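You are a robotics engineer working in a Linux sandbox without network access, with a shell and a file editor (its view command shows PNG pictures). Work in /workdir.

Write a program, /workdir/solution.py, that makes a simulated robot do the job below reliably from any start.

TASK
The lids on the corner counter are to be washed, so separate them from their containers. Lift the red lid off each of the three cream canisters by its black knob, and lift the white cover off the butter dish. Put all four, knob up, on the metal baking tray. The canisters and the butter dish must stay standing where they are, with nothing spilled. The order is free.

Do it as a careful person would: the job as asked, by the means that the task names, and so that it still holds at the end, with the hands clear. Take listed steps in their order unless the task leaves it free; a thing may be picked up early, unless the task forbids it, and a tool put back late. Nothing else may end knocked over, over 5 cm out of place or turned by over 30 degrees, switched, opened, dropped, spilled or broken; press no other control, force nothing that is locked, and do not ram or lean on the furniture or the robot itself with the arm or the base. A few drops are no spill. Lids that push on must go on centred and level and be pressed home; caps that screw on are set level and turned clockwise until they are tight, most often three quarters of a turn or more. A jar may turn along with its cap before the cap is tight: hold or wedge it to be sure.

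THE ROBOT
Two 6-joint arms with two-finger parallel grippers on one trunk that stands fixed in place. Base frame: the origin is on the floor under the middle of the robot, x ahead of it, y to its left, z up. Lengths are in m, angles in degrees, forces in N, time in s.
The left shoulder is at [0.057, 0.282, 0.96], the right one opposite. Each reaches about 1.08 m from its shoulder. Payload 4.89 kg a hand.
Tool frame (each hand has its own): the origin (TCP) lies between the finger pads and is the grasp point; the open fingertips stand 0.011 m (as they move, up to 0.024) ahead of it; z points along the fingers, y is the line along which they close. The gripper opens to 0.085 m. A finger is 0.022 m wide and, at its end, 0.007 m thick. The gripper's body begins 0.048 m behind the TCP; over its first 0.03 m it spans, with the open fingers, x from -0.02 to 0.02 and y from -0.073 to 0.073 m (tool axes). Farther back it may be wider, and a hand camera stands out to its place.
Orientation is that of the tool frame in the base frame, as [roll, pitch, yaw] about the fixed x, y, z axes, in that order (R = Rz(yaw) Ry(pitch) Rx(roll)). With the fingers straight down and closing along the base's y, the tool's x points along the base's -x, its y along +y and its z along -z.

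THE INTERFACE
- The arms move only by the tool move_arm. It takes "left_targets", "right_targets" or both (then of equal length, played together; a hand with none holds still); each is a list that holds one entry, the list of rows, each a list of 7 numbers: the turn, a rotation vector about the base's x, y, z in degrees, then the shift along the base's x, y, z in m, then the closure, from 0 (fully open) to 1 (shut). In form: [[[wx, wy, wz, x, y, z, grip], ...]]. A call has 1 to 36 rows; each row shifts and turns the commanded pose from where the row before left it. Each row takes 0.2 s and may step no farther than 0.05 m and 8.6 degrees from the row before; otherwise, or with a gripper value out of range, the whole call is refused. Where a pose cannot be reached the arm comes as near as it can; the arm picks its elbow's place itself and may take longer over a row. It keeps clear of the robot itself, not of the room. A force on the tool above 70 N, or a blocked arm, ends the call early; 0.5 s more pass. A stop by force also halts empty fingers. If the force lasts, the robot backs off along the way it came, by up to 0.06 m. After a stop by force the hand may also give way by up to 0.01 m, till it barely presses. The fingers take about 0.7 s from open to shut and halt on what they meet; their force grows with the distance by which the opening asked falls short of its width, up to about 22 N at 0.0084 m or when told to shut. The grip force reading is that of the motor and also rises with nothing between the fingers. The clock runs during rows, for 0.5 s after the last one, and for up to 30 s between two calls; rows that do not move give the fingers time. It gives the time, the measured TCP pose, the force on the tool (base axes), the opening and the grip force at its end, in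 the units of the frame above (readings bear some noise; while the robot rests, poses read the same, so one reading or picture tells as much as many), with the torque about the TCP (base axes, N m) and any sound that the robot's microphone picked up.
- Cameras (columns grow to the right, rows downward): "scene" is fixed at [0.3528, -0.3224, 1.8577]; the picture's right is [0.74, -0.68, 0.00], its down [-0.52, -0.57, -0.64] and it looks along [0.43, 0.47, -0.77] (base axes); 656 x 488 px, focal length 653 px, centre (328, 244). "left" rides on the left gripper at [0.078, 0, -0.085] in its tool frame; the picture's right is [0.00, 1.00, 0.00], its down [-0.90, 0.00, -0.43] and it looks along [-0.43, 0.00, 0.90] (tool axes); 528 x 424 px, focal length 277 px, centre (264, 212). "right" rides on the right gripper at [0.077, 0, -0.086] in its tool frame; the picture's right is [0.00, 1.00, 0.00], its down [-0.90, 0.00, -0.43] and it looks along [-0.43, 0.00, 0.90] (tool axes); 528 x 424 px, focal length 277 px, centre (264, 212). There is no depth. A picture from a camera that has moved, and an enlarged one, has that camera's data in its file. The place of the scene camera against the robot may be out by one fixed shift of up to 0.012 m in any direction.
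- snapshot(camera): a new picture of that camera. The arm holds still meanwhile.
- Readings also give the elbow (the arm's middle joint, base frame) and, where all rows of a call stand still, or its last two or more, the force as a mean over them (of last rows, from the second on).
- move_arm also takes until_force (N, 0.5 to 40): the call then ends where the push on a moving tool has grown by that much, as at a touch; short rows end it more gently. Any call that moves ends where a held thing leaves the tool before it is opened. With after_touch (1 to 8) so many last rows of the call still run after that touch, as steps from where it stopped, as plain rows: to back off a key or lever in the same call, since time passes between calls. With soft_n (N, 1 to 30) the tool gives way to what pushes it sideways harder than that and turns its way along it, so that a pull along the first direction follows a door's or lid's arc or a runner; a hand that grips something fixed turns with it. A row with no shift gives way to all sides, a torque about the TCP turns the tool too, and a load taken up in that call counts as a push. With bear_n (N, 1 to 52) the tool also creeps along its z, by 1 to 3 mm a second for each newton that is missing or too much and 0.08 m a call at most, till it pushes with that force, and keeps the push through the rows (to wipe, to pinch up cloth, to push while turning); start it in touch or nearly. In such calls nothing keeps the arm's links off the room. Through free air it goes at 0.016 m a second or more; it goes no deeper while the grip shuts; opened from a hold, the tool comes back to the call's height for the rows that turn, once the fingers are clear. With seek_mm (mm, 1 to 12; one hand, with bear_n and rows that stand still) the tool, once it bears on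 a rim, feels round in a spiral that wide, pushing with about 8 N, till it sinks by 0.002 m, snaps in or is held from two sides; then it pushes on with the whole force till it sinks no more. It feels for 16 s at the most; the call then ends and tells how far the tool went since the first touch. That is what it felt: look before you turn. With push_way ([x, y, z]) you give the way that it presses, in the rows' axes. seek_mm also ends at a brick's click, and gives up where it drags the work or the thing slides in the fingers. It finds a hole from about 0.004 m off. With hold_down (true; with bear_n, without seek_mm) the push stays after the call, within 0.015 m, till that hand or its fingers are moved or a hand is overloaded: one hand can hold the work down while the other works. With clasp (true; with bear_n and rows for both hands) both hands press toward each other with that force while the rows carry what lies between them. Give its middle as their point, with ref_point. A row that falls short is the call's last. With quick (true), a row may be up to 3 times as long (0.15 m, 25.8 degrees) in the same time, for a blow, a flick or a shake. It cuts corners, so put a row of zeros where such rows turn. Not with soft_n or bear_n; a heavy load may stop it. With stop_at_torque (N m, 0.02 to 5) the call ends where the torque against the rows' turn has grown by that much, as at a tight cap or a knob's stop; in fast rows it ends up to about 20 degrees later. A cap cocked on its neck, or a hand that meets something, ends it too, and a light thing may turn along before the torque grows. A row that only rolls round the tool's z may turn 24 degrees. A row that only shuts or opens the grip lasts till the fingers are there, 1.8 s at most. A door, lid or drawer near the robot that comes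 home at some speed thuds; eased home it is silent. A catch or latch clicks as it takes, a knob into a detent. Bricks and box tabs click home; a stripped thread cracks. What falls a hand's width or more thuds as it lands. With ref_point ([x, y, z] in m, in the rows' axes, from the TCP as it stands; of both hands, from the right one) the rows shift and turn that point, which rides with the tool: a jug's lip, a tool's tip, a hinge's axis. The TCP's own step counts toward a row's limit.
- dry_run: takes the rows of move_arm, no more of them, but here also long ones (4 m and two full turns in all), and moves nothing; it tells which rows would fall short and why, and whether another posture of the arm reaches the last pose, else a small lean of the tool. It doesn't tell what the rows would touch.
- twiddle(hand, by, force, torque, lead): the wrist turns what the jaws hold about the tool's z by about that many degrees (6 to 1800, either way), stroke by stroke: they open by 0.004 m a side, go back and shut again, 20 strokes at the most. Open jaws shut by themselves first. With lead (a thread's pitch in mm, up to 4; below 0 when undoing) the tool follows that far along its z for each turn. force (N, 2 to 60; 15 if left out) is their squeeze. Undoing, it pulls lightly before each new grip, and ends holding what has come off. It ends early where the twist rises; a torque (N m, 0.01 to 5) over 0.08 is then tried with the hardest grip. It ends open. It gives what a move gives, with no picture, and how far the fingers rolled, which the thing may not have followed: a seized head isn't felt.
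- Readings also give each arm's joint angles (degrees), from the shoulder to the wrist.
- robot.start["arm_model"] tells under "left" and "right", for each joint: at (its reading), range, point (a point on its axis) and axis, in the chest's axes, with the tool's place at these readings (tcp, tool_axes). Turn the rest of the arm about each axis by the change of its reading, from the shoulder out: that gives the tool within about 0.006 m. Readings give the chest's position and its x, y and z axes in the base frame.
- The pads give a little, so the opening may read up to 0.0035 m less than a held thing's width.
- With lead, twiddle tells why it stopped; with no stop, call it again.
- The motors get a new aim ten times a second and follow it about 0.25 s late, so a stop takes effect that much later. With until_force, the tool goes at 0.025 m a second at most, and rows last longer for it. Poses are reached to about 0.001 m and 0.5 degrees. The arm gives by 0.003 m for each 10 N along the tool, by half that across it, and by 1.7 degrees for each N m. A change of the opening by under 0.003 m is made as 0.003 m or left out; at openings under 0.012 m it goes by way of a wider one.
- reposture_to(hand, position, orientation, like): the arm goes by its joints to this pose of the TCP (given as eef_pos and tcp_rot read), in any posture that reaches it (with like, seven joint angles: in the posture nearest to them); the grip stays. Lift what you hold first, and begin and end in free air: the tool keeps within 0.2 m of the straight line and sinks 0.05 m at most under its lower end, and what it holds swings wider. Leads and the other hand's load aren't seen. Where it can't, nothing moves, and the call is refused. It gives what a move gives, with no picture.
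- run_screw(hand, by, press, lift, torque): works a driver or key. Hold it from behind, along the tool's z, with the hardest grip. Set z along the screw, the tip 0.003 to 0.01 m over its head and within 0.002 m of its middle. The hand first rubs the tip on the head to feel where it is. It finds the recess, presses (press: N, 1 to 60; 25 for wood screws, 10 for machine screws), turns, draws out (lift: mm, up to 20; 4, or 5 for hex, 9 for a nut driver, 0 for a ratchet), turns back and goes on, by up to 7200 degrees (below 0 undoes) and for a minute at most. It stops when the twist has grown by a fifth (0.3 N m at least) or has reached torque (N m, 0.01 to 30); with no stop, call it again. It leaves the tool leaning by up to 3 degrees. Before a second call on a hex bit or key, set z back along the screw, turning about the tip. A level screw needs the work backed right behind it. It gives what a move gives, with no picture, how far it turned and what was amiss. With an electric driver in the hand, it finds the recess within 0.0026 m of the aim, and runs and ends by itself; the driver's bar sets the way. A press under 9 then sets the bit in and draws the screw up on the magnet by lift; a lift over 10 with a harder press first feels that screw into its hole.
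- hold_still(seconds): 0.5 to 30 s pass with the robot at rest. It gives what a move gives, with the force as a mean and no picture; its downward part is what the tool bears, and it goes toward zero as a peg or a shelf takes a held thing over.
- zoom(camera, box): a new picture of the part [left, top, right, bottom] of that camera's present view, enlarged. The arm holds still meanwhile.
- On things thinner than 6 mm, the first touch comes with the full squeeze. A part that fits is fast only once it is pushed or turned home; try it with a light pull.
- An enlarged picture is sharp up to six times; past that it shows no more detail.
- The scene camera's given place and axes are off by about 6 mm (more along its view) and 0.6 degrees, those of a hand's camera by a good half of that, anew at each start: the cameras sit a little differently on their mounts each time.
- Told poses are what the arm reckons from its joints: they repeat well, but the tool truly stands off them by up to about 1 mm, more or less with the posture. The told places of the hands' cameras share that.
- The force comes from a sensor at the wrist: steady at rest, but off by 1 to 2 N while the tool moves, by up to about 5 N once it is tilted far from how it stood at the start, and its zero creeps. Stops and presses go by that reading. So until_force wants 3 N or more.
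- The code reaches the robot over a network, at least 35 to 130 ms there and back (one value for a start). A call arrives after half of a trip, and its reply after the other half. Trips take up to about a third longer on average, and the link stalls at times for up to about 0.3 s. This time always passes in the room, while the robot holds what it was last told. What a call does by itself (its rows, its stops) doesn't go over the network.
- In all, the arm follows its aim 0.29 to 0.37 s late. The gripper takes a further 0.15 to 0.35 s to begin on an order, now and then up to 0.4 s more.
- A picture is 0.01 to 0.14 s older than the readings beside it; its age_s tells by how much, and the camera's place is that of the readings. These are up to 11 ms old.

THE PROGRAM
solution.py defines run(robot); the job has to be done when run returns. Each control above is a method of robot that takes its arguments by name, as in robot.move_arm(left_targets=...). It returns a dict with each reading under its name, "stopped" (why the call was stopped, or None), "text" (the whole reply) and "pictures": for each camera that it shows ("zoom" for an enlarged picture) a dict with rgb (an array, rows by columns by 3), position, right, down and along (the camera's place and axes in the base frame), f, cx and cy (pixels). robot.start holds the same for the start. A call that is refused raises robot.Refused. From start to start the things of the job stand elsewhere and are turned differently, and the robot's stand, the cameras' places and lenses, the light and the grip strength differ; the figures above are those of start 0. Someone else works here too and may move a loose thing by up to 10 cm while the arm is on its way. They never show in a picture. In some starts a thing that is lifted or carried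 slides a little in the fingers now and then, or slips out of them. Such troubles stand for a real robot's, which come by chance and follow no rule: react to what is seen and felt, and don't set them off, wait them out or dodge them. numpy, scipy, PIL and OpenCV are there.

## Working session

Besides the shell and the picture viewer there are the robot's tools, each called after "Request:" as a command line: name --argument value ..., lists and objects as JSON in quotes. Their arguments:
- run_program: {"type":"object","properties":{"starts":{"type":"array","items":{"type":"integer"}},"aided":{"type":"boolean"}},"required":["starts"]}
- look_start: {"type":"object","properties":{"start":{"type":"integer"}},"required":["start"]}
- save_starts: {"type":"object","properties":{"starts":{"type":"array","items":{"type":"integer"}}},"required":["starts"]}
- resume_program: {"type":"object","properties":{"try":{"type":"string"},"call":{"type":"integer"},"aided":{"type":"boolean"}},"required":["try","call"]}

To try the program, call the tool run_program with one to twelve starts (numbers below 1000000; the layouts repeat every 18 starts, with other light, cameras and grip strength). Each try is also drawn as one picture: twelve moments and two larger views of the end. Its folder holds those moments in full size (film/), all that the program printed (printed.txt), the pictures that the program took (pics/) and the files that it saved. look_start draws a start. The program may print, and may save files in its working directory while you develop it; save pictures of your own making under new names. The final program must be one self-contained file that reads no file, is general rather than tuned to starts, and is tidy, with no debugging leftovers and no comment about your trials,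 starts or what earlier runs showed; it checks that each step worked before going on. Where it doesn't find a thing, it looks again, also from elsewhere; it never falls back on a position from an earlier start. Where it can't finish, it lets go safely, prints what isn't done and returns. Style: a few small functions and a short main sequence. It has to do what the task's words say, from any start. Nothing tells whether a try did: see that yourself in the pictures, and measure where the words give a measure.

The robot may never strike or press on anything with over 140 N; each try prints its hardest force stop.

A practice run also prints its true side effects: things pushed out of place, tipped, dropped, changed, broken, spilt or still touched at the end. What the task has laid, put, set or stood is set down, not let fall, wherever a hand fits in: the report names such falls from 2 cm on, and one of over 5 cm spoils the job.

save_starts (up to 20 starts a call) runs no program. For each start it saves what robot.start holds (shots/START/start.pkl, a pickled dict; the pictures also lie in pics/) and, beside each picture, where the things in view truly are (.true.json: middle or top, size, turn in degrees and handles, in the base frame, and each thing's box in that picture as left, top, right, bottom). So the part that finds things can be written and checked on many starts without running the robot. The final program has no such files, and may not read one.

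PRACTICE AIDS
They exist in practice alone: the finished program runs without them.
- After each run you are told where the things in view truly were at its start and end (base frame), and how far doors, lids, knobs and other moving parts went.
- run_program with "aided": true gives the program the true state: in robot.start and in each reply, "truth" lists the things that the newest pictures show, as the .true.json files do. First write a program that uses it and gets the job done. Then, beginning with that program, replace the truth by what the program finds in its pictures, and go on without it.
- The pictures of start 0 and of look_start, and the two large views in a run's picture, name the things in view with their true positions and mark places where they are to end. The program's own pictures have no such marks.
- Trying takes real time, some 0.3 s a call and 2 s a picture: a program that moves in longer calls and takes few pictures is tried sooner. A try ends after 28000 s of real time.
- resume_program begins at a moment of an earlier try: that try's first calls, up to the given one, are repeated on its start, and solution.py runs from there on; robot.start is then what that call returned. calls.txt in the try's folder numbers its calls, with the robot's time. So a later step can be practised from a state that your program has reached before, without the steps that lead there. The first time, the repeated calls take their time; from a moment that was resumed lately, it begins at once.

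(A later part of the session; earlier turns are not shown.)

View /workdir/runs/018_start500009/film.png

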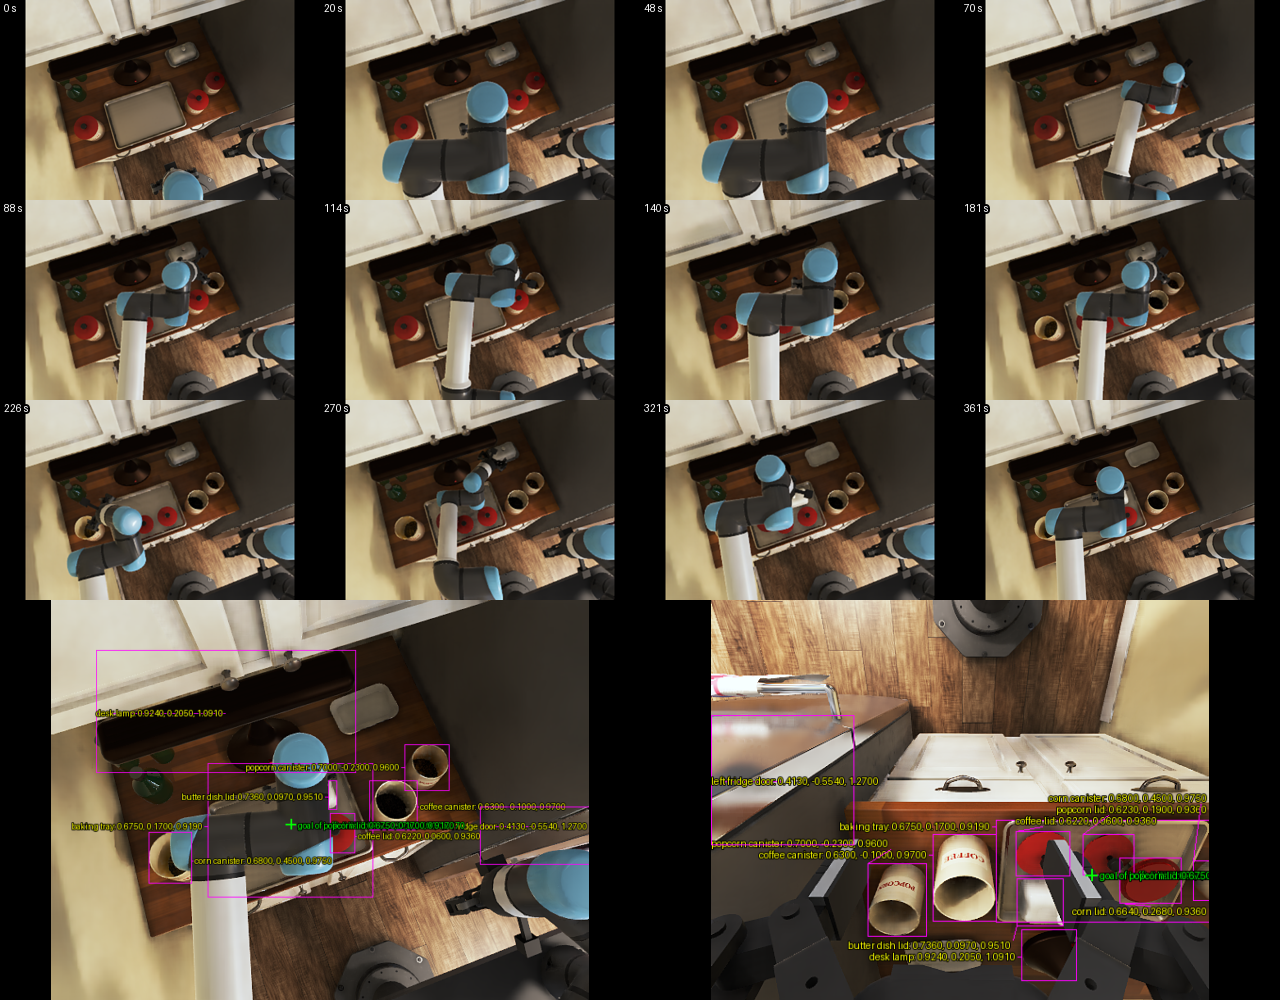

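View /tmp/a.png

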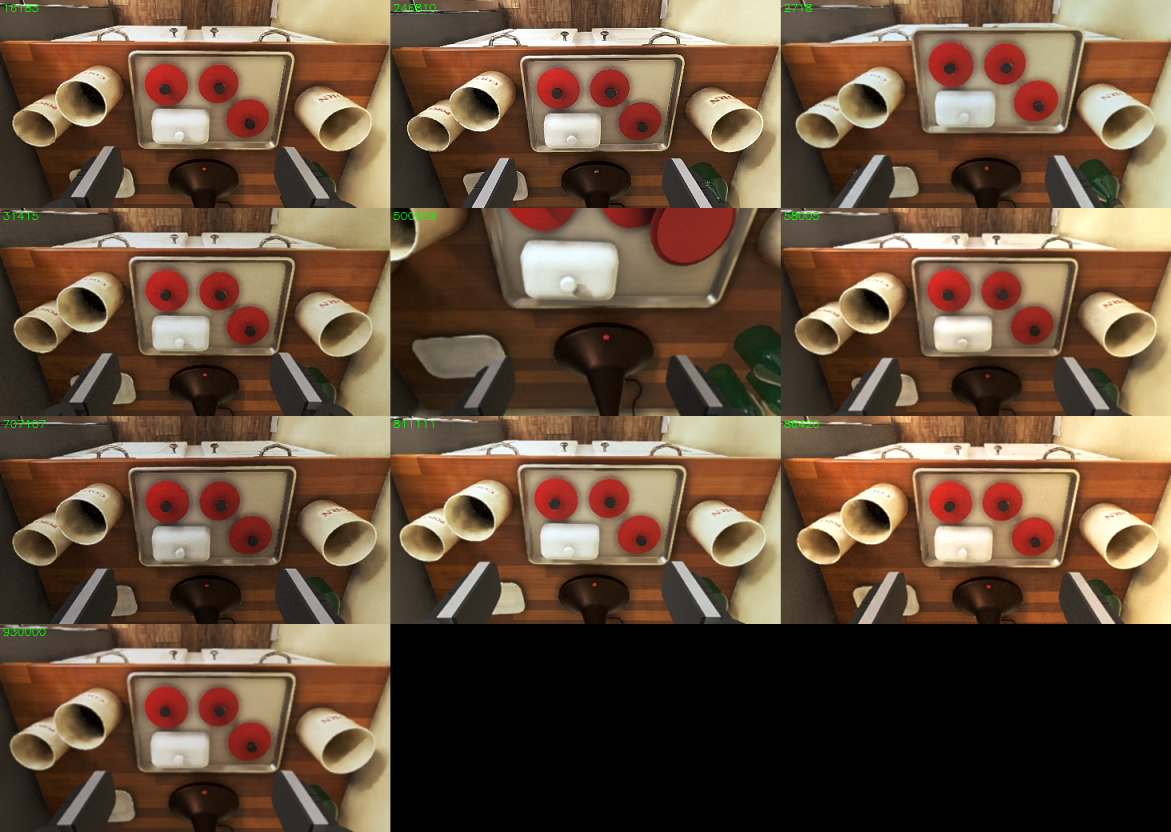

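```bash
cd /workdir && cat solution.py
```

```text
"""Puts the three red canister lids and the white butter cover on the baking tray, knob up.

The left arm does the work and its camera does the seeing; the right arm stays where it is.
A pose of the hand is [x, y, z, heading, tilt]: the camera is on the heading's side, and the
tilt swings the fingers from straight down toward it.
A lie of a thing is [x, y, z, yaw, lean along x, lean along y, extra radius], taken at its
knob, or else at its top.
"""
import copy
import itertools
from dataclasses import dataclass, field

import cv2
import numpy as np
from scipy.optimize import least_squares
from scipy.spatial.transform import Rotation

UP = np.array([0.0, 0.0, 1.0])
COUNTER_Z, COUNTER_HALF = 0.91, np.array([0.312, 0.461])
TRAY_HALF, TRAY_WALL = np.array([0.195, 0.135]), 0.018
TRAY_FLOOR, TRAY_RIM = COUNTER_Z + 0.004, COUNTER_Z + 0.018
CARRY_Z = TRAY_RIM + 0.018
ARM_BASE = np.array([0.06, 0.42, 0.96])
UPPER_ARM, FOREARM, WRIST_SIDE, WRIST_LINK, TOOL_LENGTH = 0.425, 0.392, 0.134, 0.1, 0.242
AMPLE, LEAST = 0.04, 0.004
OPEN, AJAR, SHUT = 0.0, 0.35, 1.0
STANDOFF = 0.08
ROUNDS = 12

# Hand poses for looking: first in the base frame, then from the middle of the counter.
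OVERVIEWS = [(0.53, 0.18, 1.36, 180, 0), (0.48, 0.28, 1.36, 180, 0), (0.56, 0.12, 1.33, 180, 0)]
VIEWPOINTS = [(-0.12, -0.21, 1.23, 300, 35), (-0.18, -0.08, 1.31, 160, -10), (-0.2, 0.26, 1.31, 190, -6),
              (-0.31, 0.0, 1.36, 180, 0), (-0.18, 0.0, 1.22, 240, 10), (-0.15, 0.22, 1.22, 45, 40),
              (-0.15, 0.0, 1.2, 180, -10)]
USUAL_VIEWS = 4

# Places on the tray, along and across it: three for the red lids, the last for the cover.
SPOTS = np.array([(0.02, 0.051), (-0.108, 0.05), (0.105, -0.045), (-0.075, -0.06)])

# Weights on log red, green and blue that set a thing off from what lies around it.
RED, PALE, BRIGHT, DARK, DULL, WOOD = (5, -10, 5), (-3, 0, 5), (0, 3, 4), (-4, 0, 0), (-4, 0, 2), (3, 0, -3)


class Trouble(Exception):
    """A step did not work or cannot be done safely."""


# Geometry


def dot(a, b):
    return (a * b).sum(-1)


def spin(degrees):
    c, s = np.cos(np.radians(degrees)), np.sin(np.radians(degrees))
    return np.array([[c, -s], [s, c]])


def grid(*ranges):
    return np.stack(np.meshgrid(*ranges, indexing="ij"), -1).reshape(-1, len(ranges)).astype(float)


def around(lie, reach, step, axes=3):
    """This lie shifted in steps along its first few axes."""
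    shifts = grid(*[np.arange(-reach, reach + step / 2, step)] * axes)
    return lie + np.pad(shifts, ((0, 0), (0, len(lie) - axes)))


def tool_axes(poses):
    """The tool's x, y and z axes, as rows."""
    heading, tilt = np.radians(poses[..., 3]), np.radians(poses[..., 4:5])
    ahead = np.stack([np.cos(heading), np.sin(heading), 0 * heading], -1)
    x = ahead * np.cos(tilt) + UP * np.sin(tilt)
    z = ahead * np.sin(tilt) - UP * np.cos(tilt)
    return np.stack([x, np.cross(z, x), z], -2)


def lie_axes(lies):
    """A thing's own x, y and z axes, as rows."""
    lean = Rotation.from_rotvec(np.stack([-lies[..., 5], lies[..., 4], 0 * lies[..., 4]], -1))
    return (lean * Rotation.from_rotvec(np.radians(lies[..., 3:4]) * UP)).as_matrix().swapaxes(-1, -2)


def shifted(poses, by):
    poses = np.array(poses, float)
    poses[..., :3] += by
    return poses


def backed_off(poses, distance=STANDOFF):
    return shifted(poses, -distance * tool_axes(poses)[..., 2, :])


def stride(a, b):
    """How far two poses are apart, with a degree counted as 5 mm."""
    d = b - a
    return np.maximum(np.linalg.norm(d[..., :3], axis=-1), 0.005 * np.linalg.norm(d[..., 3:], axis=-1))


# Keeping clear


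def block(xy, half, top, yaw=0.0, rounding=0.0, bottom=0.0):
    """An upright box with rounded corners that the arm must not touch."""
    return [*xy, *spin(yaw)[:, 0], *np.subtract(half, rounding), rounding, bottom, top]


def post(xy, radius, top, bottom=0.0):
    return block(xy, (radius, radius), top, rounding=radius, bottom=bottom)


def distance_to(blocks, points):
    """From each point to the nearest block; below zero inside one."""
    def outside(a, b):
        return np.hypot(np.maximum(a, 0), np.maximum(b, 0)) + np.minimum(np.maximum(a, b), 0)

    x, y, z = np.ascontiguousarray(np.moveaxis(points, -1, 0), np.float32)
    nearest = np.ones_like(x)
    for cx, cy, c, s, hx, hy, rounding, bottom, top in np.float32(blocks):
        flat = outside(np.abs((x - cx) * c + (y - cy) * s) - hx, np.abs((y - cy) * c - (x - cx) * s) - hy)
        nearest = np.minimum(nearest, outside(flat - rounding, np.maximum(bottom - z, z - top)))
    return nearest


def arm_links(poses):
    """The arm's links as (start, end, radius, number of balls), and how far it is from its limits."""
    x, y, z = np.moveaxis(tool_axes(poses), -2, 0)
    wrist = poses[..., :3] - TOOL_LENGTH * z
    dx, dy, _ = np.moveaxis(wrist - ARM_BASE, -1, 0)
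    pan = np.arctan2(dy, dx) + np.arcsin(np.minimum(WRIST_SIDE / np.hypot(dx, dy), 1))
    out = np.stack([np.cos(pan), np.sin(pan), 0 * pan], -1)
    side = np.cross(UP, out)
    link = np.cross(z, side)
    link /= np.linalg.norm(link, axis=-1, keepdims=True) + 1e-9
    knee = wrist - WRIST_LINK * link
    reach, rise = dot(knee - ARM_BASE, out), dot(knee - ARM_BASE, UP)
    span = np.hypot(reach, rise)
    bend = np.arccos(np.clip((span**2 + UPPER_ARM**2 - FOREARM**2) / (2 * span * UPPER_ARM), -1, 1))
    lean = (np.arctan2(reach, rise) - bend)[..., None]
    elbow = ARM_BASE + UPPER_ARM * (out * np.sin(lean) + UP * np.cos(lean))
    roll = np.degrees(np.abs(np.arctan2(dot(y, link), -dot(x, link))))
    slack = np.minimum.reduce([1.5 * (UPPER_ARM + FOREARM - span), span - 0.25, 0.006 * (171 - roll),
                               0.3 * (0.9 - np.abs(dot(z, side))), 0.004 * (175 - np.abs(poses[..., 3] - 180))])
    return [(elbow - 0.147 * side, elbow - 0.027 * side, 0.058, 3), (elbow, knee + 0.127 * side, 0.04, 9),
            (knee + 0.147 * side, knee, 0.042, 5), (knee - 0.02 * link, wrist, 0.042, 4),
            (wrist - 0.02 * z, wrist + 0.14 * z, 0.042, 5)], slack


# Balls (x, y, z, radius) in the tool frame: knuckles, camera and its backside; open fingers.
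PALM = np.array([(0, -0.045, -0.065, 0.025), (0, 0, -0.065, 0.025), (0, 0.045, -0.065, 0.025),
                 (0.045, 0, -0.11, 0.028), (0.085, 0, -0.095, 0.028),
                 (-0.04, -0.015, -0.11, 0.025), (-0.04, 0.015, -0.11, 0.025)])
FINGERS = grid([0], [-0.042, 0.042], [-0.025, 0.005], [0.014])


def clearance(poses, blocks, balls=PALM):
    """The least gap between the blocks and the arm with these balls on its tool."""
    links, slack = arm_links(poses)
    centres = [np.linspace(start, end, count, axis=-2) for start, end, _, count in links]
    centres.append(poses[..., None, :3] + balls[:, :3] @ tool_axes(poses))
    radii = np.concatenate([[radius] * count for _, _, radius, count in links] + [balls[:, 3]])
    return np.minimum((distance_to(blocks, np.concatenate(centres, -2)) - radii).min(-1), slack)


def best_path(paths, spread, gaps_of, toll_of):
    """Improves on these paths by chance changes of their middle poses, and returns the cheapest."""
    rng = np.random.default_rng(0)
    shares = np.linspace(0, 1, max(7, int(stride(paths[0, 0], paths[0, -1]) / 0.05)))[:, None]
    for scale in np.geomspace(1.5, 0.15, 16):
        poses = paths[:, :-1, None] + np.diff(paths, axis=1)[:, :, None] * shares
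        gaps = gaps_of(poses)
        toll = 1 + toll_of(poses) + 30 * np.maximum(1 - gaps / AMPLE, 0) ** 3
        legs = 0.02 + stride(paths[:, :-1], paths[:, 1:]) + 0.0005 * np.abs(np.diff(paths[..., 3]))
        pick = dot(legs, toll.mean(-1)).argmin()
        best, gaps = paths[pick], gaps[pick]
        if toll[pick].max() < 1.01:
            break
        paths = np.repeat(best[None], 60, 0)
        paths[1:, 1:-1] += scale * np.array(spread) * rng.normal(size=(59, 3, 5)) * (rng.random((59, 3, 1)) < 0.6)
    if gaps.min() < min(LEAST, gaps[0, 0] - 0.002):
        raise Trouble("no clear way for the arm")
    return best[1:]


def free_path(start, goal, blocks):
    """A way for the empty hand, high above the things where it can be."""
    return best_path(np.linspace(start, goal, 5)[None], (0.05, 0.05, 0.05, 12, 8),
                     lambda poses: clearance(poses, blocks, np.vstack([PALM, FINGERS])),
                     lambda poses: 30 * np.maximum(COUNTER_Z + 0.23 - poses[..., 2], 0))


def carry_path(start, goal, blocks, load, counter):
    """A way for a held lid: off its container, down at once, then low and well over the counter."""
    def gaps_of(poses):
        foot = poses[..., None, :3] + load @ tool_axes(poses)
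        return np.minimum(clearance(poses, blocks), 2 * distance_to(blocks, foot).min(-1))

    def toll_of(poses):
        inland = (poses[..., :2] - counter[:2]) @ spin(counter[3])[:, 0] + COUNTER_HALF[0]
        return 200 * np.minimum(np.abs(poses[..., 2] - goal[2]), 0.025) + 100 * np.maximum(0.09 - inland, 0)

    paths = np.repeat(np.linspace(start, goal, 5)[None], 25, 0)
    paths[1:, 1:3] = [[shifted(start, [*spin(way) @ (0.13, 0), 0])] for way in range(0, 360, 15)]
    paths[:, 2, 2] = goal[2]
    paths[:, 3] = (paths[:, 2] + goal) / 2
    return best_path(paths, (0.04, 0.04, 0.008, 12, 0), gaps_of, toll_of)


# Seeing


def turned(points, pose, turn):
    """These points turned about the TCP, by a rotation vector in degrees along the tool's axes."""
    return pose[:3] + Rotation.from_rotvec(turn @ tool_axes(pose), degrees=True).apply(points - pose[:3])


class View:
    """A picture with its camera, in which parts can be left out as unknown."""

    def __init__(self, picture, pose, shift=np.zeros(3), turn=np.zeros(3)):
        axes = np.array([picture[axis] for axis in ("right", "down", "along")])
        right, down, along = turned(pose[:3] + axes, pose, turn) - pose[:3]
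        self.place = turned(picture["position"] + shift @ tool_axes(pose), pose, turn)
        self.pose, self.focal = pose, picture["f"]
        self.matrix = np.float32([self.focal * right + (picture["cx"] - 0.5) * along,
                                  self.focal * down + (picture["cy"] - 0.5) * along, along])
        self.logs = np.log(cv2.GaussianBlur(np.float32(picture["rgb"]), (0, 0), 0.7) + 8)
        self.cues = {}

    def project(self, points):
        u, v, depth = np.moveaxis(np.float32(points - self.place) @ self.matrix.T, -1, 0)
        return u / np.maximum(depth, 0.01), v / np.maximum(depth, 0.01)

    def sample(self, cue, points):
        if cue not in self.cues:
            self.cues[cue] = self.logs @ np.float32(cue)
        return cv2.remap(self.cues[cue], *self.project(points), cv2.INTER_LINEAR, borderValue=np.nan)

    def without(self, *bodies):
        """This view less what these convex bodies, given by their corners, cover."""
        view = copy.copy(self)
        view.logs, view.cues = self.logs.copy(), {}
        for corners in bodies:
            cv2.fillConvexPoly(view.logs, cv2.convexHull(np.int32(self.project(corners)).T.copy()), (np.nan,) * 3)
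        return view


@dataclass
class Prism:
    """A part of a thing: a rounded rectangle that rises from low to high, known by a colour cue."""
    half: tuple
    rounding: float
    low: float
    high: float
    cue: tuple
    samples: int
    taper: float = 0.0
    middle: tuple = (0.0, 0.0)

    def outline(self, lies, axes, growth=0.0):
        """Points round it at the level of each lie, and the way out at each."""
        angles = np.linspace(0, 2 * np.pi, self.samples, endpoint=False) + 0.05
        ways = np.stack([np.cos(angles), np.sin(angles)], -1)
        rim = ways / np.abs(ways).max(1, keepdims=True) * self.half
        core = np.clip(rim, np.subtract(self.rounding, self.half), np.subtract(self.half, self.rounding))
        outward = (rim - core) / np.linalg.norm(rim - core, axis=1, keepdims=True) @ axes[..., :2, :]
        points = lies[..., None, :3] + (core + self.middle) @ axes[..., :2, :]
        return points + (self.rounding + growth) * outward, outward


def match(views, shape, lies, reach=0.0):
    """For each part of a shape and each lie: how clearly its silhouette shows all the way round, from -1 to 1."""
    axes, scores = lie_axes(lies), []
    upward = axes[:, None, 2]
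    for part in shape:
        points, outward = part.outline(lies, axes, lies[:, 6, None, None] * (part is shape[0]))
        total, count = 0, 0.2
        for view in views:
            sight = view.place - points
            near_side = dot(sight, outward)[..., None] > 0
            edge = points + np.where(near_side, part.low * upward, part.high * upward - part.taper * outward)
            pixel = np.linalg.norm(sight[:, :1], axis=-1, keepdims=True) / view.focal
            across = outward * np.maximum(reach, 1.2 * pixel)
            step = view.sample(part.cue, edge - across) - view.sample(part.cue, edge + across)
            total, count = total + np.nan_to_num(step / np.sqrt(1 + step**2)), count + np.isfinite(step)
        scores.append((total / count).mean(1))
    return np.array(scores)


def refine(views, shape, lie, spread, reach):
    """The lie near the given one that fits best, and the scores of its parts."""
    rng = np.random.default_rng(0)
    middle, root = np.zeros(7), np.eye(7)
    for turn in range(14):
        draws = middle + rng.normal(size=(240, 7)) @ root
        scores = match(views, shape, lie + draws * spread, reach * 0.7**turn).mean(0) - 0.002 * dot(draws, draws)
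        best = draws[np.argsort(-scores)[:24]]
        middle, root = best.mean(0), np.linalg.cholesky(0.7 * np.cov(best.T) + 0.3 * root.T @ root).T
    lie = lie + middle * spread
    return lie, match(views, shape, lie[None], reach / 2)[:, 0]


def search(views, shape, lies, spread, reach, seeds=3):
    """Like refine, but from the most promising of many rough lies."""
    lies = np.pad(lies, ((0, 0), (0, 7 - lies.shape[1])))
    batches = np.array_split(lies, len(lies) // 1000 + 1)
    scores = np.concatenate([match(views, shape[:1], batch, reach)[0] for batch in batches])
    fits = []
    for _ in range(seeds):
        seed = lies[scores.argmax()]
        scores[np.linalg.norm(lies[:, :3] - seed[:3], axis=1) < 2.5 * reach] = -1
        fits.append(refine(views, shape, seed, spread, reach / 2))
    return max(fits, key=lambda fit: fit[1].mean())


# The things


@dataclass(eq=False)
class Kind:
    """A sort of lid. Heights are from the middle of its knob."""
    name: str
    count: int
    shape: list
    foot: float
    shoulder: float
    finger_room: float
    knob_width: float
    knob_levels: np.ndarray
    yaws: np.ndarray
    spread: tuple
    least_scores: tuple


RED_LID = Kind("red lid", 3, [Prism((0.0533, 0.0533), 0.0533, -0.031, -0.0277, RED, 32),
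                              Prism((0.0124, 0.0124), 0.0124, -0.006, 0.0035, DARK, 20)],
               foot=-0.038, shoulder=-0.022, finger_room=0.018, knob_width=0.027,
               knob_levels=COUNTER_Z + np.arange(0.042, 0.2, 0.017), yaws=np.zeros(1),
< truncated lines 340-426 >
...urn[2, 0], -turn[2, 2])])
        self.pose = np.array([*reply["left_eef_pos"], heading + 180, tilt])
        self.opening = reply["left_gripper_width"]

    def move(self, path, step=0.04, **options):
        """Goes through these poses, and tells why if it was stopped on the way."""
        poses = [self.aim]
        for goal in path:
            poses += list(np.linspace(poses[-1], goal, int(stride(poses[-1], goal) / step) + 2)[1:])
        poses = np.array(poses)
        turns = Rotation.from_matrix(tool_axes(poses).swapaxes(1, 2))
        rows = np.column_stack([(turns[1:] * turns[:-1].inv()).as_rotvec(degrees=True),
                                np.diff(poses[:, :3], axis=0), np.full(len(poses) - 1, self.grip)])
        for first in range(0, len(rows), 36):
            reply = self.robot.move_arm(left_targets=[rows[first:first + 36].tolist()], **options)
            self.read(reply)
            self.aim = self.pose if reply["stopped"] else poses[min(first + 36, len(rows))]
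            if reply["stopped"]:
                return reply["stopped"]
        return None

    def follow(self, path, step=0.04):
        stopped = self.move(path, step)
        if stopped or stride(self.pose, self.aim) > 0.015:
            self.aim = self.pose
            raise Trouble(stopped or "the hand did not get where it was sent")

    def go(self, goal, blocks):
        self.grip = OPEN
        self.follow(free_path(self.aim, np.array(goal, float), blocks))

    def set_grip(self, grip):
        self.grip = grip
        self.move([self.aim])

    def holds(self):
        return self.grip == SHUT and self.opening > 0.01

    def picture(self):
        return self.robot.snapshot(camera="left")["pictures"]["left"]

    def view(self, picture):
        """That picture, taken here with open fingers, less the hand itself."""
        axes, bodies = tool_axes(self.pose), [grid([0.018, -0.02], [-0.085, 0.085], [-0.047, -0.07])]
        for side in (-1, 1):
            finger = grid([-0.013, 0.014], [0.04 * side, 0.053 * side], [0.012, -0.028])
            bodies.append(np.vstack([finger, grid([-0.02, 0.022], [0.022 * side, 0.07 * side], [-0.055])]))
        view = View(picture, self.pose, self.camera_shift, self.camera_turn)
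        return view.without(*(self.pose[:3] + body @ axes for body in bodies))

    def look(self):
        return self.view(self.picture())

    def calibrate(self, picture):
        """Measures the camera's place by the pale faces of the open fingers, which point down."""
        axes = tool_axes(self.pose)
        due = np.array([*self.pose[:3] + 0.0101 * axes[0], 0, -np.pi / 2, 0, 0])
        seen, scores = search([View(picture, self.pose)], FINGER_FACES, around(due, 0.012, 0.002),
                              (0.002, 0.002, 0.002, 0, 0, 0, 0), 0.002, seeds=6)
        self.camera_shift = axes @ (due - seen)[:3]
        return scores.min() > 0.45


# Finding


def find_room(hand, other_hand):
    """Measures the camera's place and finds the counter and the lamp, from high up."""
    other = post(other_hand[:2], 0.1, 3, bottom=other_hand[2] - 0.03)
    for pose in OVERVIEWS:
        hand.go(pose, [other, block((1, 0), (0.5, 1), COUNTER_Z + 0.2)])
        picture = hand.picture()
        if not hand.calibrate(picture):
            continue
        views = [hand.view(picture)]
        lies = grid(np.arange(0.68, 1.0, 0.02), np.arange(-0.05, 0.4, 0.02), [COUNTER_Z], np.arange(-20, 21, 2.5))
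        counter, scores = search(views, COUNTER, lies, (0.01, 0.01, 0, 1.5, 0, 0, 0), 0.02)
        if scores[0] > 0.2:
            scene = Scene(counter, [])
            lies = scene.over_counter(0.02, 0.1, [COUNTER_Z], [counter[3]])
            lamp, _ = search(views, LAMP_FOOT, lies, (0.01, 0.01, 0, 0, 0, 0, 0), 0.02)
            scene.furniture = furniture(counter, lamp) + [other]
            return scene
    raise Trouble("the counter was not found")


def find_lids(scene, views):
    """Finds the lids afresh, and returns the views less them."""
    scene.lids = []
    for kind in (RED_LID, COVER):
        lies = scene.over_counter(0.012, 0.03, kind.knob_levels, kind.yaws)
        for _ in range(kind.count):
            lie, scores = search(views, kind.shape, lies, kind.spread, 0.011, seeds=12 // kind.count)
            if np.any(scores < kind.least_scores):
                break
            lid = Lid(kind, lie)
            scene.lids.append(lid)
            views = [view.without(lid.ring(kind.shape[0].high, margin=0.005)) for view in views]
    return views


def find_tray(scene, views):
    """Finds the tray by its edges against the counter; what shows beyond the counter's front would mislead."""
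    beyond = scene.from_counter(grid([-COUNTER_HALF[0], -0.45], [-0.46, 0.46], [COUNTER_Z]))
    lies = scene.over_counter(0.02, 0.08, [TRAY_RIM], np.arange(0, 180, 6))
    tray, scores = search([view.without(beyond) for view in views], TRAY, lies, (0.01, 0.01, 0, 3, 0, 0, 0), 0.02)
    on_counter = np.all(np.abs((tray[:2] - scene.counter[:2]) @ spin(scene.counter[3])) < COUNTER_HALF - 0.07)
    scene.tray = tray if on_counter and scores[0] > 0.42 else None


def find_things(scene, views):
    """Finds the lids and the tray, and follows the open canisters."""
    views = find_lids(scene, views)
    find_tray(scene, views)
    for lie in scene.open_canisters:
        shape = [Prism((0.051, 0.051), 0.051, COUNTER_Z - lie[2], 0, PALE, 32)]
        lies = around(lie, 0.1, 0.01, axes=2)
        seen, scores = search(views, shape, lies, (0.005, 0.005, 0, 0, 0, 0, 0), 0.01, seeds=1)
        if scores[0] > 0.45 and stride(seen, lie) > 0.015:
            lie[:] = seen


def survey(hand, scene):
    """Looks over the counter, from more places for as long as something is not found. Returns the views."""
    views = []
    for number, pose in enumerate(scene.from_counter(np.array(VIEWPOINTS)), 1):
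        try:
            hand.go(pose + [0, 0, 0, scene.counter[3], 0], scene.blocks())
            views.append(hand.look())
        except Trouble as trouble:
            print(f"Left out a viewpoint: {trouble}")
        if views and number >= USUAL_VIEWS:
            find_things(scene, views)
            if not scene.missing():
                break
    return views


def camera_turn(views, lids):
    """The turn of the camera on its mount with which the lines of sight to each lid meet best."""
    pairs = []
    for lid in lids:
        spread = (0.004, 0.004, 0.004, lid.kind.spread[3] / 3, 0, 0, 0)
        fits = [(view, *refine([view], lid.kind.shape, lid.lie, spread, 0.005)) for view in views]
        pairs += itertools.combinations([(np.array([view.place, lie[:3] - 0.015 * UP]), view.pose)
                                         for view, lie, scores in fits if scores.min() > 0.5], 2)

    def miss(pair, turn):
        (a, b), (c, d) = (turned(line, pose, turn) for line, pose in pair)
        across = np.cross(b - a, d - c)
        return dot(c - a, across) / np.linalg.norm(across)

    return least_squares(lambda turn: [*turn, *(miss(pair, turn) / 0.002 for pair in pairs)],
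                         np.zeros(3), loss="cauchy", f_scale=0.5).x


# Planning


def beyond_tray(tray, points):
    """How far the outermost of these points lies outside the tray's rim; below zero if all are inside."""
    return (np.abs((points[..., :2] - tray[:2]) @ spin(tray[3])) - TRAY_HALF).max()


def lies_on_tray(lid, tray, spot):
    """Whether it lies flat on the tray's floor, near its spot."""
    foot = lid.ring(lid.kind.foot)
    flat = abs(foot[:, 2].mean() - TRAY_FLOOR) < 0.014 and np.hypot(*lid.lie[4:6]) < 0.11
    return flat and beyond_tray(tray, foot) < -0.006 and np.linalg.norm(lid.lie[:2] - spot) < 0.025


def open_jobs(scene):
    """The lids still to be set down, as (spot's number, lid, spot); any that is on the tray comes first."""
    tray, plans = scene.tray, []
    if tray is None:
        raise Trouble("the tray was not found")
    for mirror, order in itertools.product(grid([1, -1], [1, -1]), itertools.permutations(range(3))):
        spots = tray[:2] + (SPOTS * mirror) @ spin(tray[3]).T
        numbers = [3 if lid.kind is COVER else order[index] for index, lid in enumerate(scene.lids)]
        plans.append(sorted(zip(numbers, scene.lids, spots[numbers])))
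    plan = min(plans, key=lambda jobs: sum(np.linalg.norm(lid.lie[:2] - spot) ** 0.5 for _, lid, spot in jobs))
    jobs = [(number, lid, spot) for number, lid, spot in plan
            if number not in scene.served_spots or not lies_on_tray(lid, tray, spot)]
    return sorted(jobs, key=lambda job: beyond_tray(tray, job[1].lie) > 0.04)


def roomiest_spot(scene, lid, spot):
    """The spot, moved a little where a neighbour or the tray's wall is too close."""
    level = Lid(lid.kind, np.array([0, 0, TRAY_FLOOR, scene.tray[3], 0, 0, lid.lie[6]]))
    nudges = grid(*[np.arange(-0.016, 0.017, 0.002)] * 2, [0])
    rings = level.ring(0) + [*spot, 0] + nudges[:, None]
    neighbours = [other.blocks()[0] for other in scene.lids if other is not lid]
    floor = block(scene.tray[:2], TRAY_HALF - TRAY_WALL, 2, scene.tray[3])
    gaps = np.minimum(distance_to(neighbours, rings), -distance_to([floor], rings)).min(1)
    return spot + nudges[(np.minimum(gaps, 0.01) - 0.3 * np.linalg.norm(nudges, axis=1)).argmax(), :2]


def plan_hold(scene, lid, spot, ways):
    """Of these headings and tilts, the roomiest: the hand's poses for taking the lid and for setting it down."""
    kind, blocks, upward = lid.kind, scene.blocks(but=lid), lie_axes(lid.lie)[2]
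    takes = np.pad(ways, ((0, 0), (3, 0)))
    x, y, z = np.moveaxis(tool_axes(takes), 1, 0)
    slant = np.arctan2(x @ upward, -z @ upward)
    depth = np.clip((kind.finger_room - 0.01 * np.abs(np.sin(slant))) / np.cos(slant), 0.007, 0.018)
    takes[:, :3] = lid.lie[:3] + 0.001 * x - (0.0235 - depth)[:, None] * z

    square = (scene.tray[3] - lid.lie[3]) % 180
    turns = square + np.arange(-360, 181, 180) if kind is COVER else np.arange(-180, 181, 20)
    puts = np.zeros((len(turns), len(ways), 5))
    puts[..., 3], puts[..., 4] = ways[:, 0] + turns[:, None], np.degrees(slant)
    foot = tool_axes(takes) @ (lid.lie[:3] + kind.foot * upward - takes[:, :3])[..., None]
    puts[..., :3] = [*spot, TRAY_FLOOR] - (foot * tool_axes(puts)).sum(-2)

    gaps = np.minimum(*(clearance(np.array([poses, backed_off(poses)]), blocks).min(0) for poses in (takes, puts)))
    bother = 1e-4 * np.abs(np.degrees(slant) - 20) + 0.03 * np.abs(y @ upward) + 2e-5 * np.abs(turns)[:, None]
    turn, way = np.unravel_index((np.minimum(gaps, AMPLE) - bother).argmax(), gaps.shape)
    if gaps[turn, way] < LEAST:
        raise Trouble(f"no room for the hand at the {kind.name}")
    return takes[way], puts[turn, way]


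def plan_carry(scene, lid, take, put):
    """The way from the lift to just above the tray."""
    foot = lid.ring(lid.kind.foot)
    lowest, highest = foot[:, 2].min(), foot[:, 2].max()
    lifted = shifted(take, max(highest + 0.024, CARRY_Z) * UP - lowest * UP)
    load = (foot - take[:3]) @ tool_axes(take).T
    above = shifted(put, (CARRY_Z - TRAY_FLOOR) * UP)
    return [lifted, *carry_path(lifted, above, scene.blocks(but=lid), load, scene.counter)]


# Doing


def look_closely(hand, lid, views):
    """Measures the lid again with one more view from here."""
    views.append(hand.look())
    kind = lid.kind
    lie, scores = refine(views, kind.shape, lid.lie, kind.spread, 0.007)
    if np.any(scores < kind.least_scores):
        lie, scores = search(views, kind.shape, around(lid.lie, 0.025, 0.005), kind.spread, 0.005, seeds=4)
    if np.any(scores < kind.least_scores):
        raise Trouble(f"the {kind.name} is not where it was seen")
    lid.lie = lie


def approach(hand, scene, lid, spot):
    """Brings the open hand to just short of the knob, aiming anew after each look."""
    take, put = plan_hold(scene, lid, spot, grid(np.arange(15, 346, 5), np.arange(0, 66, 5)))
    hand.go(backed_off(take), scene.blocks())
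    views = []
    for share in (0.55, 0.35):
        look_closely(hand, lid, views)
        take, put = plan_hold(scene, lid, spot, take[None, 3:])
        hand.grip = AJAR if len(views) > 1 else OPEN
        hand.follow([backed_off(take, share * STANDOFF)], step=0.02)
    return take, put


def grasp(hand, lid, take):
    hand.move([take], step=0.005, until_force=5)
    if stride(hand.pose, take) > 0.008:
        raise Trouble(f"the fingers met something short of the {lid.kind.name}'s knob")
    hand.set_grip(SHUT)
    if abs(hand.opening - lid.kind.knob_width) > 0.005:
        raise Trouble(f"the fingers did not close on the {lid.kind.name}'s knob")


def lower(hand, level):
    """Lowers the held lid until it rests; a touch well above the due level is tried once more."""
    for force in (3, 6):
        if hand.holds() and hand.pose[2] > level + 0.005:
            hand.move([shifted(hand.aim, (level - 0.012 - hand.aim[2]) * UP)], step=0.003, until_force=force)
    if not hand.holds():
        raise Trouble("the lid slipped out of the fingers")


def transfer(hand, scene, lid, spot):
    """Takes one lid to its spot. Whatever happens, the hand ends empty and drawn back."""
    take, put = approach(hand, scene, lid, roomiest_spot(scene, lid, spot))
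    try:
        foot = lid.lie[2] + lid.kind.foot
        if foot > COUNTER_Z + 0.06:
            scene.open_canisters.append(np.array([*lid.lie[:2], foot + 0.006, 0, 0, 0, lid.lie[6]]))
        path = plan_carry(scene, lid, take, put)
        grasp(hand, lid, take)
        try:
            hand.follow(path, step=0.03)
        finally:
            lower(hand, put[2])
    finally:
        hand.set_grip(AJAR)
        hand.move([backed_off(hand.aim)], step=0.02)


def clear_lids(hand, scene):
    """Looks, moves one lid, and looks again, until none is left. Returns what is not done."""
    setbacks = 0
    for remaining in range(ROUNDS, -1, -1):
        survey(hand, scene)
        jobs = open_jobs(scene)
        if not jobs or not remaining:
            break
        number, lid, spot = jobs[setbacks // 2 % len(jobs)]
        try:
            transfer(hand, scene, lid, spot)
            scene.served_spots.add(number)
            setbacks = 0
        except Trouble as trouble:
            print(f"Looking again: {trouble}")
            setbacks += 1
    return ([f"a {lid.kind.name} does not lie in its place on the tray" for _, lid, _ in jobs]
            + [f"a {name} was not found knob up" for name in scene.missing()])


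def run(robot):
    hand = Hand(robot)
    try:
        scene = find_room(hand, robot.start["right_eef_pos"])
        views = survey(hand, scene)
        hand.camera_turn = camera_turn(views, scene.lids)
        undone = clear_lids(hand, scene)
    except (Trouble, robot.Refused) as trouble:
        undone = [f"not all lids are known to be on the tray, as {trouble}"]
    print("Not done: " + "; ".join(undone) if undone else "All four lids lie on the tray, knob up.")
```

```bash
cd /workdir && sed -n 338,428p solution.py; head -c 1500 runs/018_start500009/calls.txt; echo; wc -l runs/018_start500009/calls.txt runs/018_start707107/calls.txt runs/018_start930000/calls.txt; cmp runs/018_start500009/solution.py solution.py && echo "same file as run"; for r in 015 016 018; do for d in runs/${r}_start*; do echo "$d: $(tr '\n' '|' < $d/printed.txt)"; done; done
```

```text
               foot=-0.038, shoulder=-0.022, finger_room=0.018, knob_width=0.027,
               knob_levels=COUNTER_Z + np.arange(0.042, 0.2, 0.017), yaws=np.zeros(1),
               spread=(0.006, 0.006, 0.008, 0, 0.07, 0.07, 0.004), least_scores=(0.55, 0.45))
COVER = Kind("white cover", 1, [Prism((0.0752, 0.0423), 0.022, -0.0657, -0.0237, BRIGHT, 48, taper=0.0026),
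                                Prism((0.0113, 0.0113), 0.0113, -0.0017, 0.0033, BRIGHT, 20)],
             foot=-0.07, shoulder=-0.014, finger_room=0.011, knob_width=0.023,
             knob_levels=COUNTER_Z + np.array([0.077]), yaws=np.arange(0, 180, 15),
             spread=(0.006, 0.006, 0.004, 6, 0.07, 0.07, 0), least_scores=(0.5, 0.4))
TRAY = [Prism(TRAY_HALF, 0.022, -0.003, -0.001, PALE, 100)]
COUNTER = [Prism(COUNTER_HALF, 0.005, -0.003, 0, WOOD, 160)]
LAMP_FOOT = [Prism((0.083, 0.105), 0.08, 0.003, 0.028, DULL, 60, middle=(0.013, 0)),
             Prism((0.005, 0.005), 0.005, 0.036, 0.04, RED, 12, middle=(-0.06, 0))]
FINGER_FACES = [Prism((0.0172, 0.0027), 0.001, 0, 0, (0, 0, 4), 32, middle=(0.0085, y)) for y in (-0.0472, 0.0472)]


@dataclass(eq=False)
class Lid:
    kind: Kind
    lie: np.ndarray

    def ring(self, level, margin=0.0):
        """Its outline at this height from the knob."""
        axes = lie_axes(self.lie)
        return self.kind.shape[0].outline(self.lie, axes, self.lie[6] + margin)[0] + level * axes[2]

    def blocks(self):
        """Its body, with whatever it lies on, and its knob."""
        body, knob = self.kind.shape
        top = self.ring(self.kind.shoulder)[:, 2].max()
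        middle, extra = self.ring(body.low)[:, :2].mean(0), self.lie[6]
        return [block(middle, np.add(body.half, extra), top, self.lie[3], body.rounding + extra),
                post(self.lie[:2], knob.rounding, self.lie[2] + 0.006)]


@dataclass
class Scene:
    counter: np.ndarray
    furniture: list
    tray: np.ndarray = None
    lids: list = field(default_factory=list)
    open_canisters: list = field(default_factory=list)
    served_spots: set = field(default_factory=set)

    def blocks(self, but=None):
        canisters = [post(lie[:2], RED_LID.shape[0].rounding + lie[6], lie[2]) for lie in self.open_canisters]
        return self.furniture + canisters + [part for lid in self.lids if lid is not but for part in lid.blocks()]

    def from_counter(self, rows):
        """These rows, whose x and y are given from the counter's middle, in the base frame."""
        return np.concatenate([self.counter[:2] + rows[..., :2] @ spin(self.counter[3]).T, rows[..., 2:]], -1)

    def over_counter(self, step, margin, levels, yaws):
        """Rough lies all over the counter."""
        spans = (np.arange(margin - half, half - margin, step) for half in COUNTER_HALF)
        return self.from_counter(grid(*spans, levels, yaws))

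    def missing(self):
        counts = {kind: kind.count - sum(lid.kind is kind for lid in self.lids) for kind in (RED_LID, COVER)}
        return [kind.name for kind, count in counts.items() for _ in range(count)] + ["tray"] * (self.tray is None)


def furniture(counter, lamp):
    """Counter top, walls, fridge, wall cupboard and bottles from the counter's middle; the lamp from its foot."""
    def box(origin, x0, x1, y0, y1, bottom, top, rounding=0.0):
        middle = origin[:2] + spin(counter[3]) @ ((x0 + x1) / 2, (y0 + y1) / 2)
        return block(middle, ((x1 - x0) / 2, (y1 - y0) / 2), top, counter[3], rounding, bottom)

    return [box(counter, -0.318, 0.4, -0.5, 0.5, 0, TRAY_RIM), box(counter, -2, 1, 0.452, 1, 0, 3),
            box(counter, 0.305, 1, -1, 1, 0, 3), box(counter, -0.458, 1, -1.5, -0.462, 0, 3),
            box(counter, -0.038, 1, -0.5, 0.5, 1.385, 3), box(counter, 0.015, 0.3, 0.255, 0.46, 0, 1.12),
            box(lamp, -0.085, 0.005, -0.222, 0.313, 1.217, 1.28), box(lamp, -0.03, 0.08, -0.055, 0.055, 0, 1.25, 0.055),
            box(lamp, -0.087, 0.087, -0.107, 0.107, 0, 0.96, 0.07)]


# The hand


class Hand:
    """The left hand: where it is, where it was told to be, and how its camera is off its mount."""

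    def __init__(self, robot):
        self.robot, self.grip = robot, OPEN
        self.camera_shift, self.camera_turn = np.zeros(3), np.zeros(3)
        self.read(robot.start)
        self.aim = self.pose

    def read(self, reply):
        turn = Rotation.from_euler("xyz", reply["left_tcp_rot"], degrees=True).as_matrix()
        heading, tilt = np.degrees([np.arctan2(-turn[0, 1], turn[1, 1]), np.arctan2(turn[2, 0], -turn[2, 2])])
        self.pose = np.array([*reply["left_eef_pos"], heading + 180, tilt])
        self.opening = reply["left_gripper_width"]
1 2.3 s move_arm
2 2.4 s snapshot
3 8.1 s move_arm
4 8.2 s snapshot
5 13.4 s move_arm
6 13.5 s snapshot
7 16.7 s move_arm
8 16.8 s snapshot
9 19.6 s move_arm
10 19.7 s snapshot
11 35.4 s move_arm
12 35.5 s snapshot
13 40.9 s move_arm
14 41.0 s snapshot
15 44.4 s move_arm
16 44.5 s snapshot
17 47.5 s move_arm
18 47.6 s snapshot
19 64.5 s move_arm
20 64.6 s snapshot
21 65.8 s move_arm
22 65.8 s snapshot
23 67.5 s move_arm
24 70.2 s move_arm
25 72.4 s move_arm
26 77.3 s move_arm
27 80.8 s move_arm
28 82.4 s move_arm
29 83.9 s move_arm
30 87.7 s move_arm
31 87.8 s snapshot
32 93.1 s move_arm
33 93.2 s snapshot
34 96.6 s move_arm
35 96.7 s snapshot
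36 99.7 s move_arm
37 99.8 s snapshot
38 113.9 s move_arm
39 114.0 s snapshot
40 115.4 s move_arm
41 115.5 s snapshot
42 117.1 s move_arm
43 119.8 s move_arm
44 122.0 s move_arm
45 125.1 s move_arm
46 128.7 s move_arm
47 130.0 s move_arm
48 131.7 s move_arm
49 135.1 s move_arm
50 135.2 s snapshot
51 140.5 s move_arm
52 140.6 s snapshot
53 144.0 s move_arm
54 144.1 s snapshot
55 147.1 s move_arm
56 147.2 s snapshot
57 160.1 s move_arm
58 160.1 s snapshot
59 161.3 s move_arm
60 161.4 s snapshot
61 163.1 s move_arm
62 165.9 s move_arm
63 168.0 s move_arm
64 170.1 s move_arm
65 171.8 s move_arm
66 173.5 s move_arm
67 181.4 s move_arm
68 181.4 s snapshot
69 186.8 s move_arm
70 186.9 s snapshot
71 190.4 s move_arm
72 190.5 s snapshot
73 193.6 s move_arm
74 193.6 s snapshot
75 206.2 s move_arm
76 206.3 s snapshot
77 226.3 s move_arm
78 226.3 s
 106 runs/018_start500009/calls.txt
 112 runs/018_start707107/calls.txt
  94 runs/018_start930000/calls.txt
 312 total
same file as run
runs/015_start200: All four lids lie on the tray, knob up.|
runs/015_start201: All four lids lie on the tray, knob up.|
runs/015_start216: All four lids lie on the tray, knob up.|
runs/015_start217: All four lids lie on the tray, knob up.|
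runs/015_start219: All four lids lie on the tray, knob up.|
runs/015_start221: All four lids lie on the tray, knob up.|
runs/015_start234: All four lids lie on the tray, knob up.|
runs/015_start238: All four lids lie on the tray, knob up.|
runs/015_start245: All four lids lie on the tray, knob up.|
runs/015_start251: All four lids lie on the tray, knob up.|
runs/015_start253: All four lids lie on the tray, knob up.|
runs/015_start263: All four lids lie on the tray, knob up.|
runs/016_start1008: All four lids lie on the tray, knob up.|
runs/016_start123456: Looking again: the lid slipped out of the fingers|All four lids lie on the tray, knob up.|
runs/016_start12961: All four lids lie on the tray, knob up.|
runs/016_start33338: All four lids lie on the tray, knob up.|
runs/016_start400013: All four lids lie on the tray, knob up.|
runs/016_start4519: All four lids lie on the tray, knob up.|
runs/016_start54000: All four lids lie on the tray, knob up.|
runs/016_start654321: Looking again: the lid slipped out of the fingers|Looking again: the lid slipped out of the fingers|All four lids lie on the tray, knob up.|
runs/016_start7203: All four lids lie on the tray, knob up.|
runs/016_start77777: All four lids lie on the tray, knob up.|
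runs/016_start90005: All four lids lie on the tray, knob up.|
runs/016_start999990: All four lids lie on the tray, knob up.|
runs/018_start16183: All four lids lie on the tray, knob up.|
runs/018_start246810: All four lids lie on the tray, knob up.|
runs/018_start2718: All four lids lie on the tray, knob up.|
runs/018_start31415: All four lids lie on the tray, knob up.|
runs/018_start500009: Looking again: the lid slipped out of the fingers|Not done: a red lid was not found knob up|
runs/018_start58005: All four lids lie on the tray, knob up.|
runs/018_start707107: Looking again: the lid slipped out of the fingers|All four lids lie on the tray, knob up.|
runs/018_start811111: All four lids lie on the tray, knob up.|
runs/018_start86420: All four lids lie on the tray, knob up.|
runs/018_start930000: All four lids lie on the tray, knob up.|
```

View /workdir/runs/018_start707107/film.png

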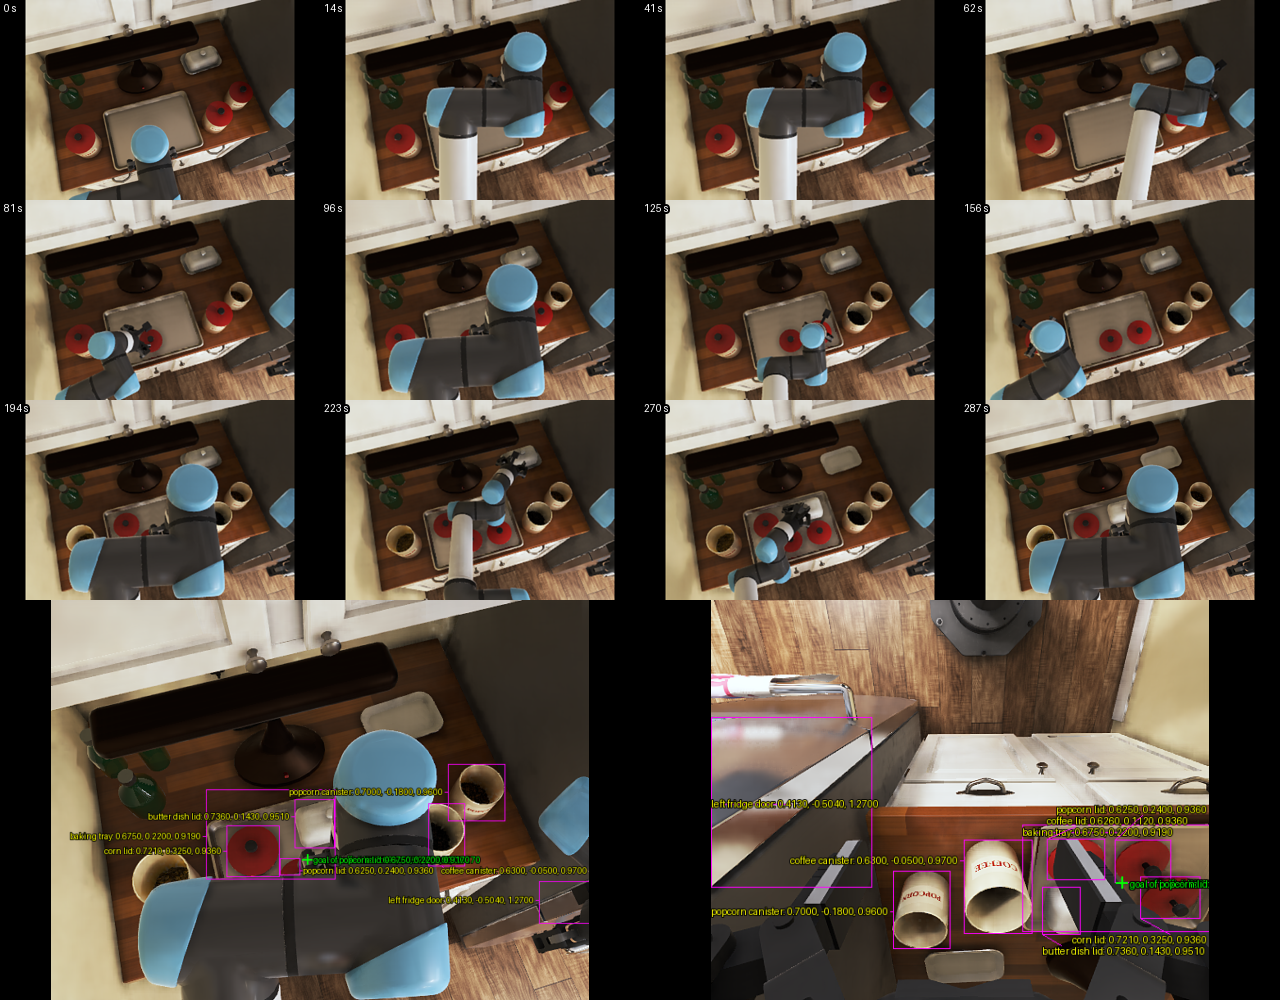

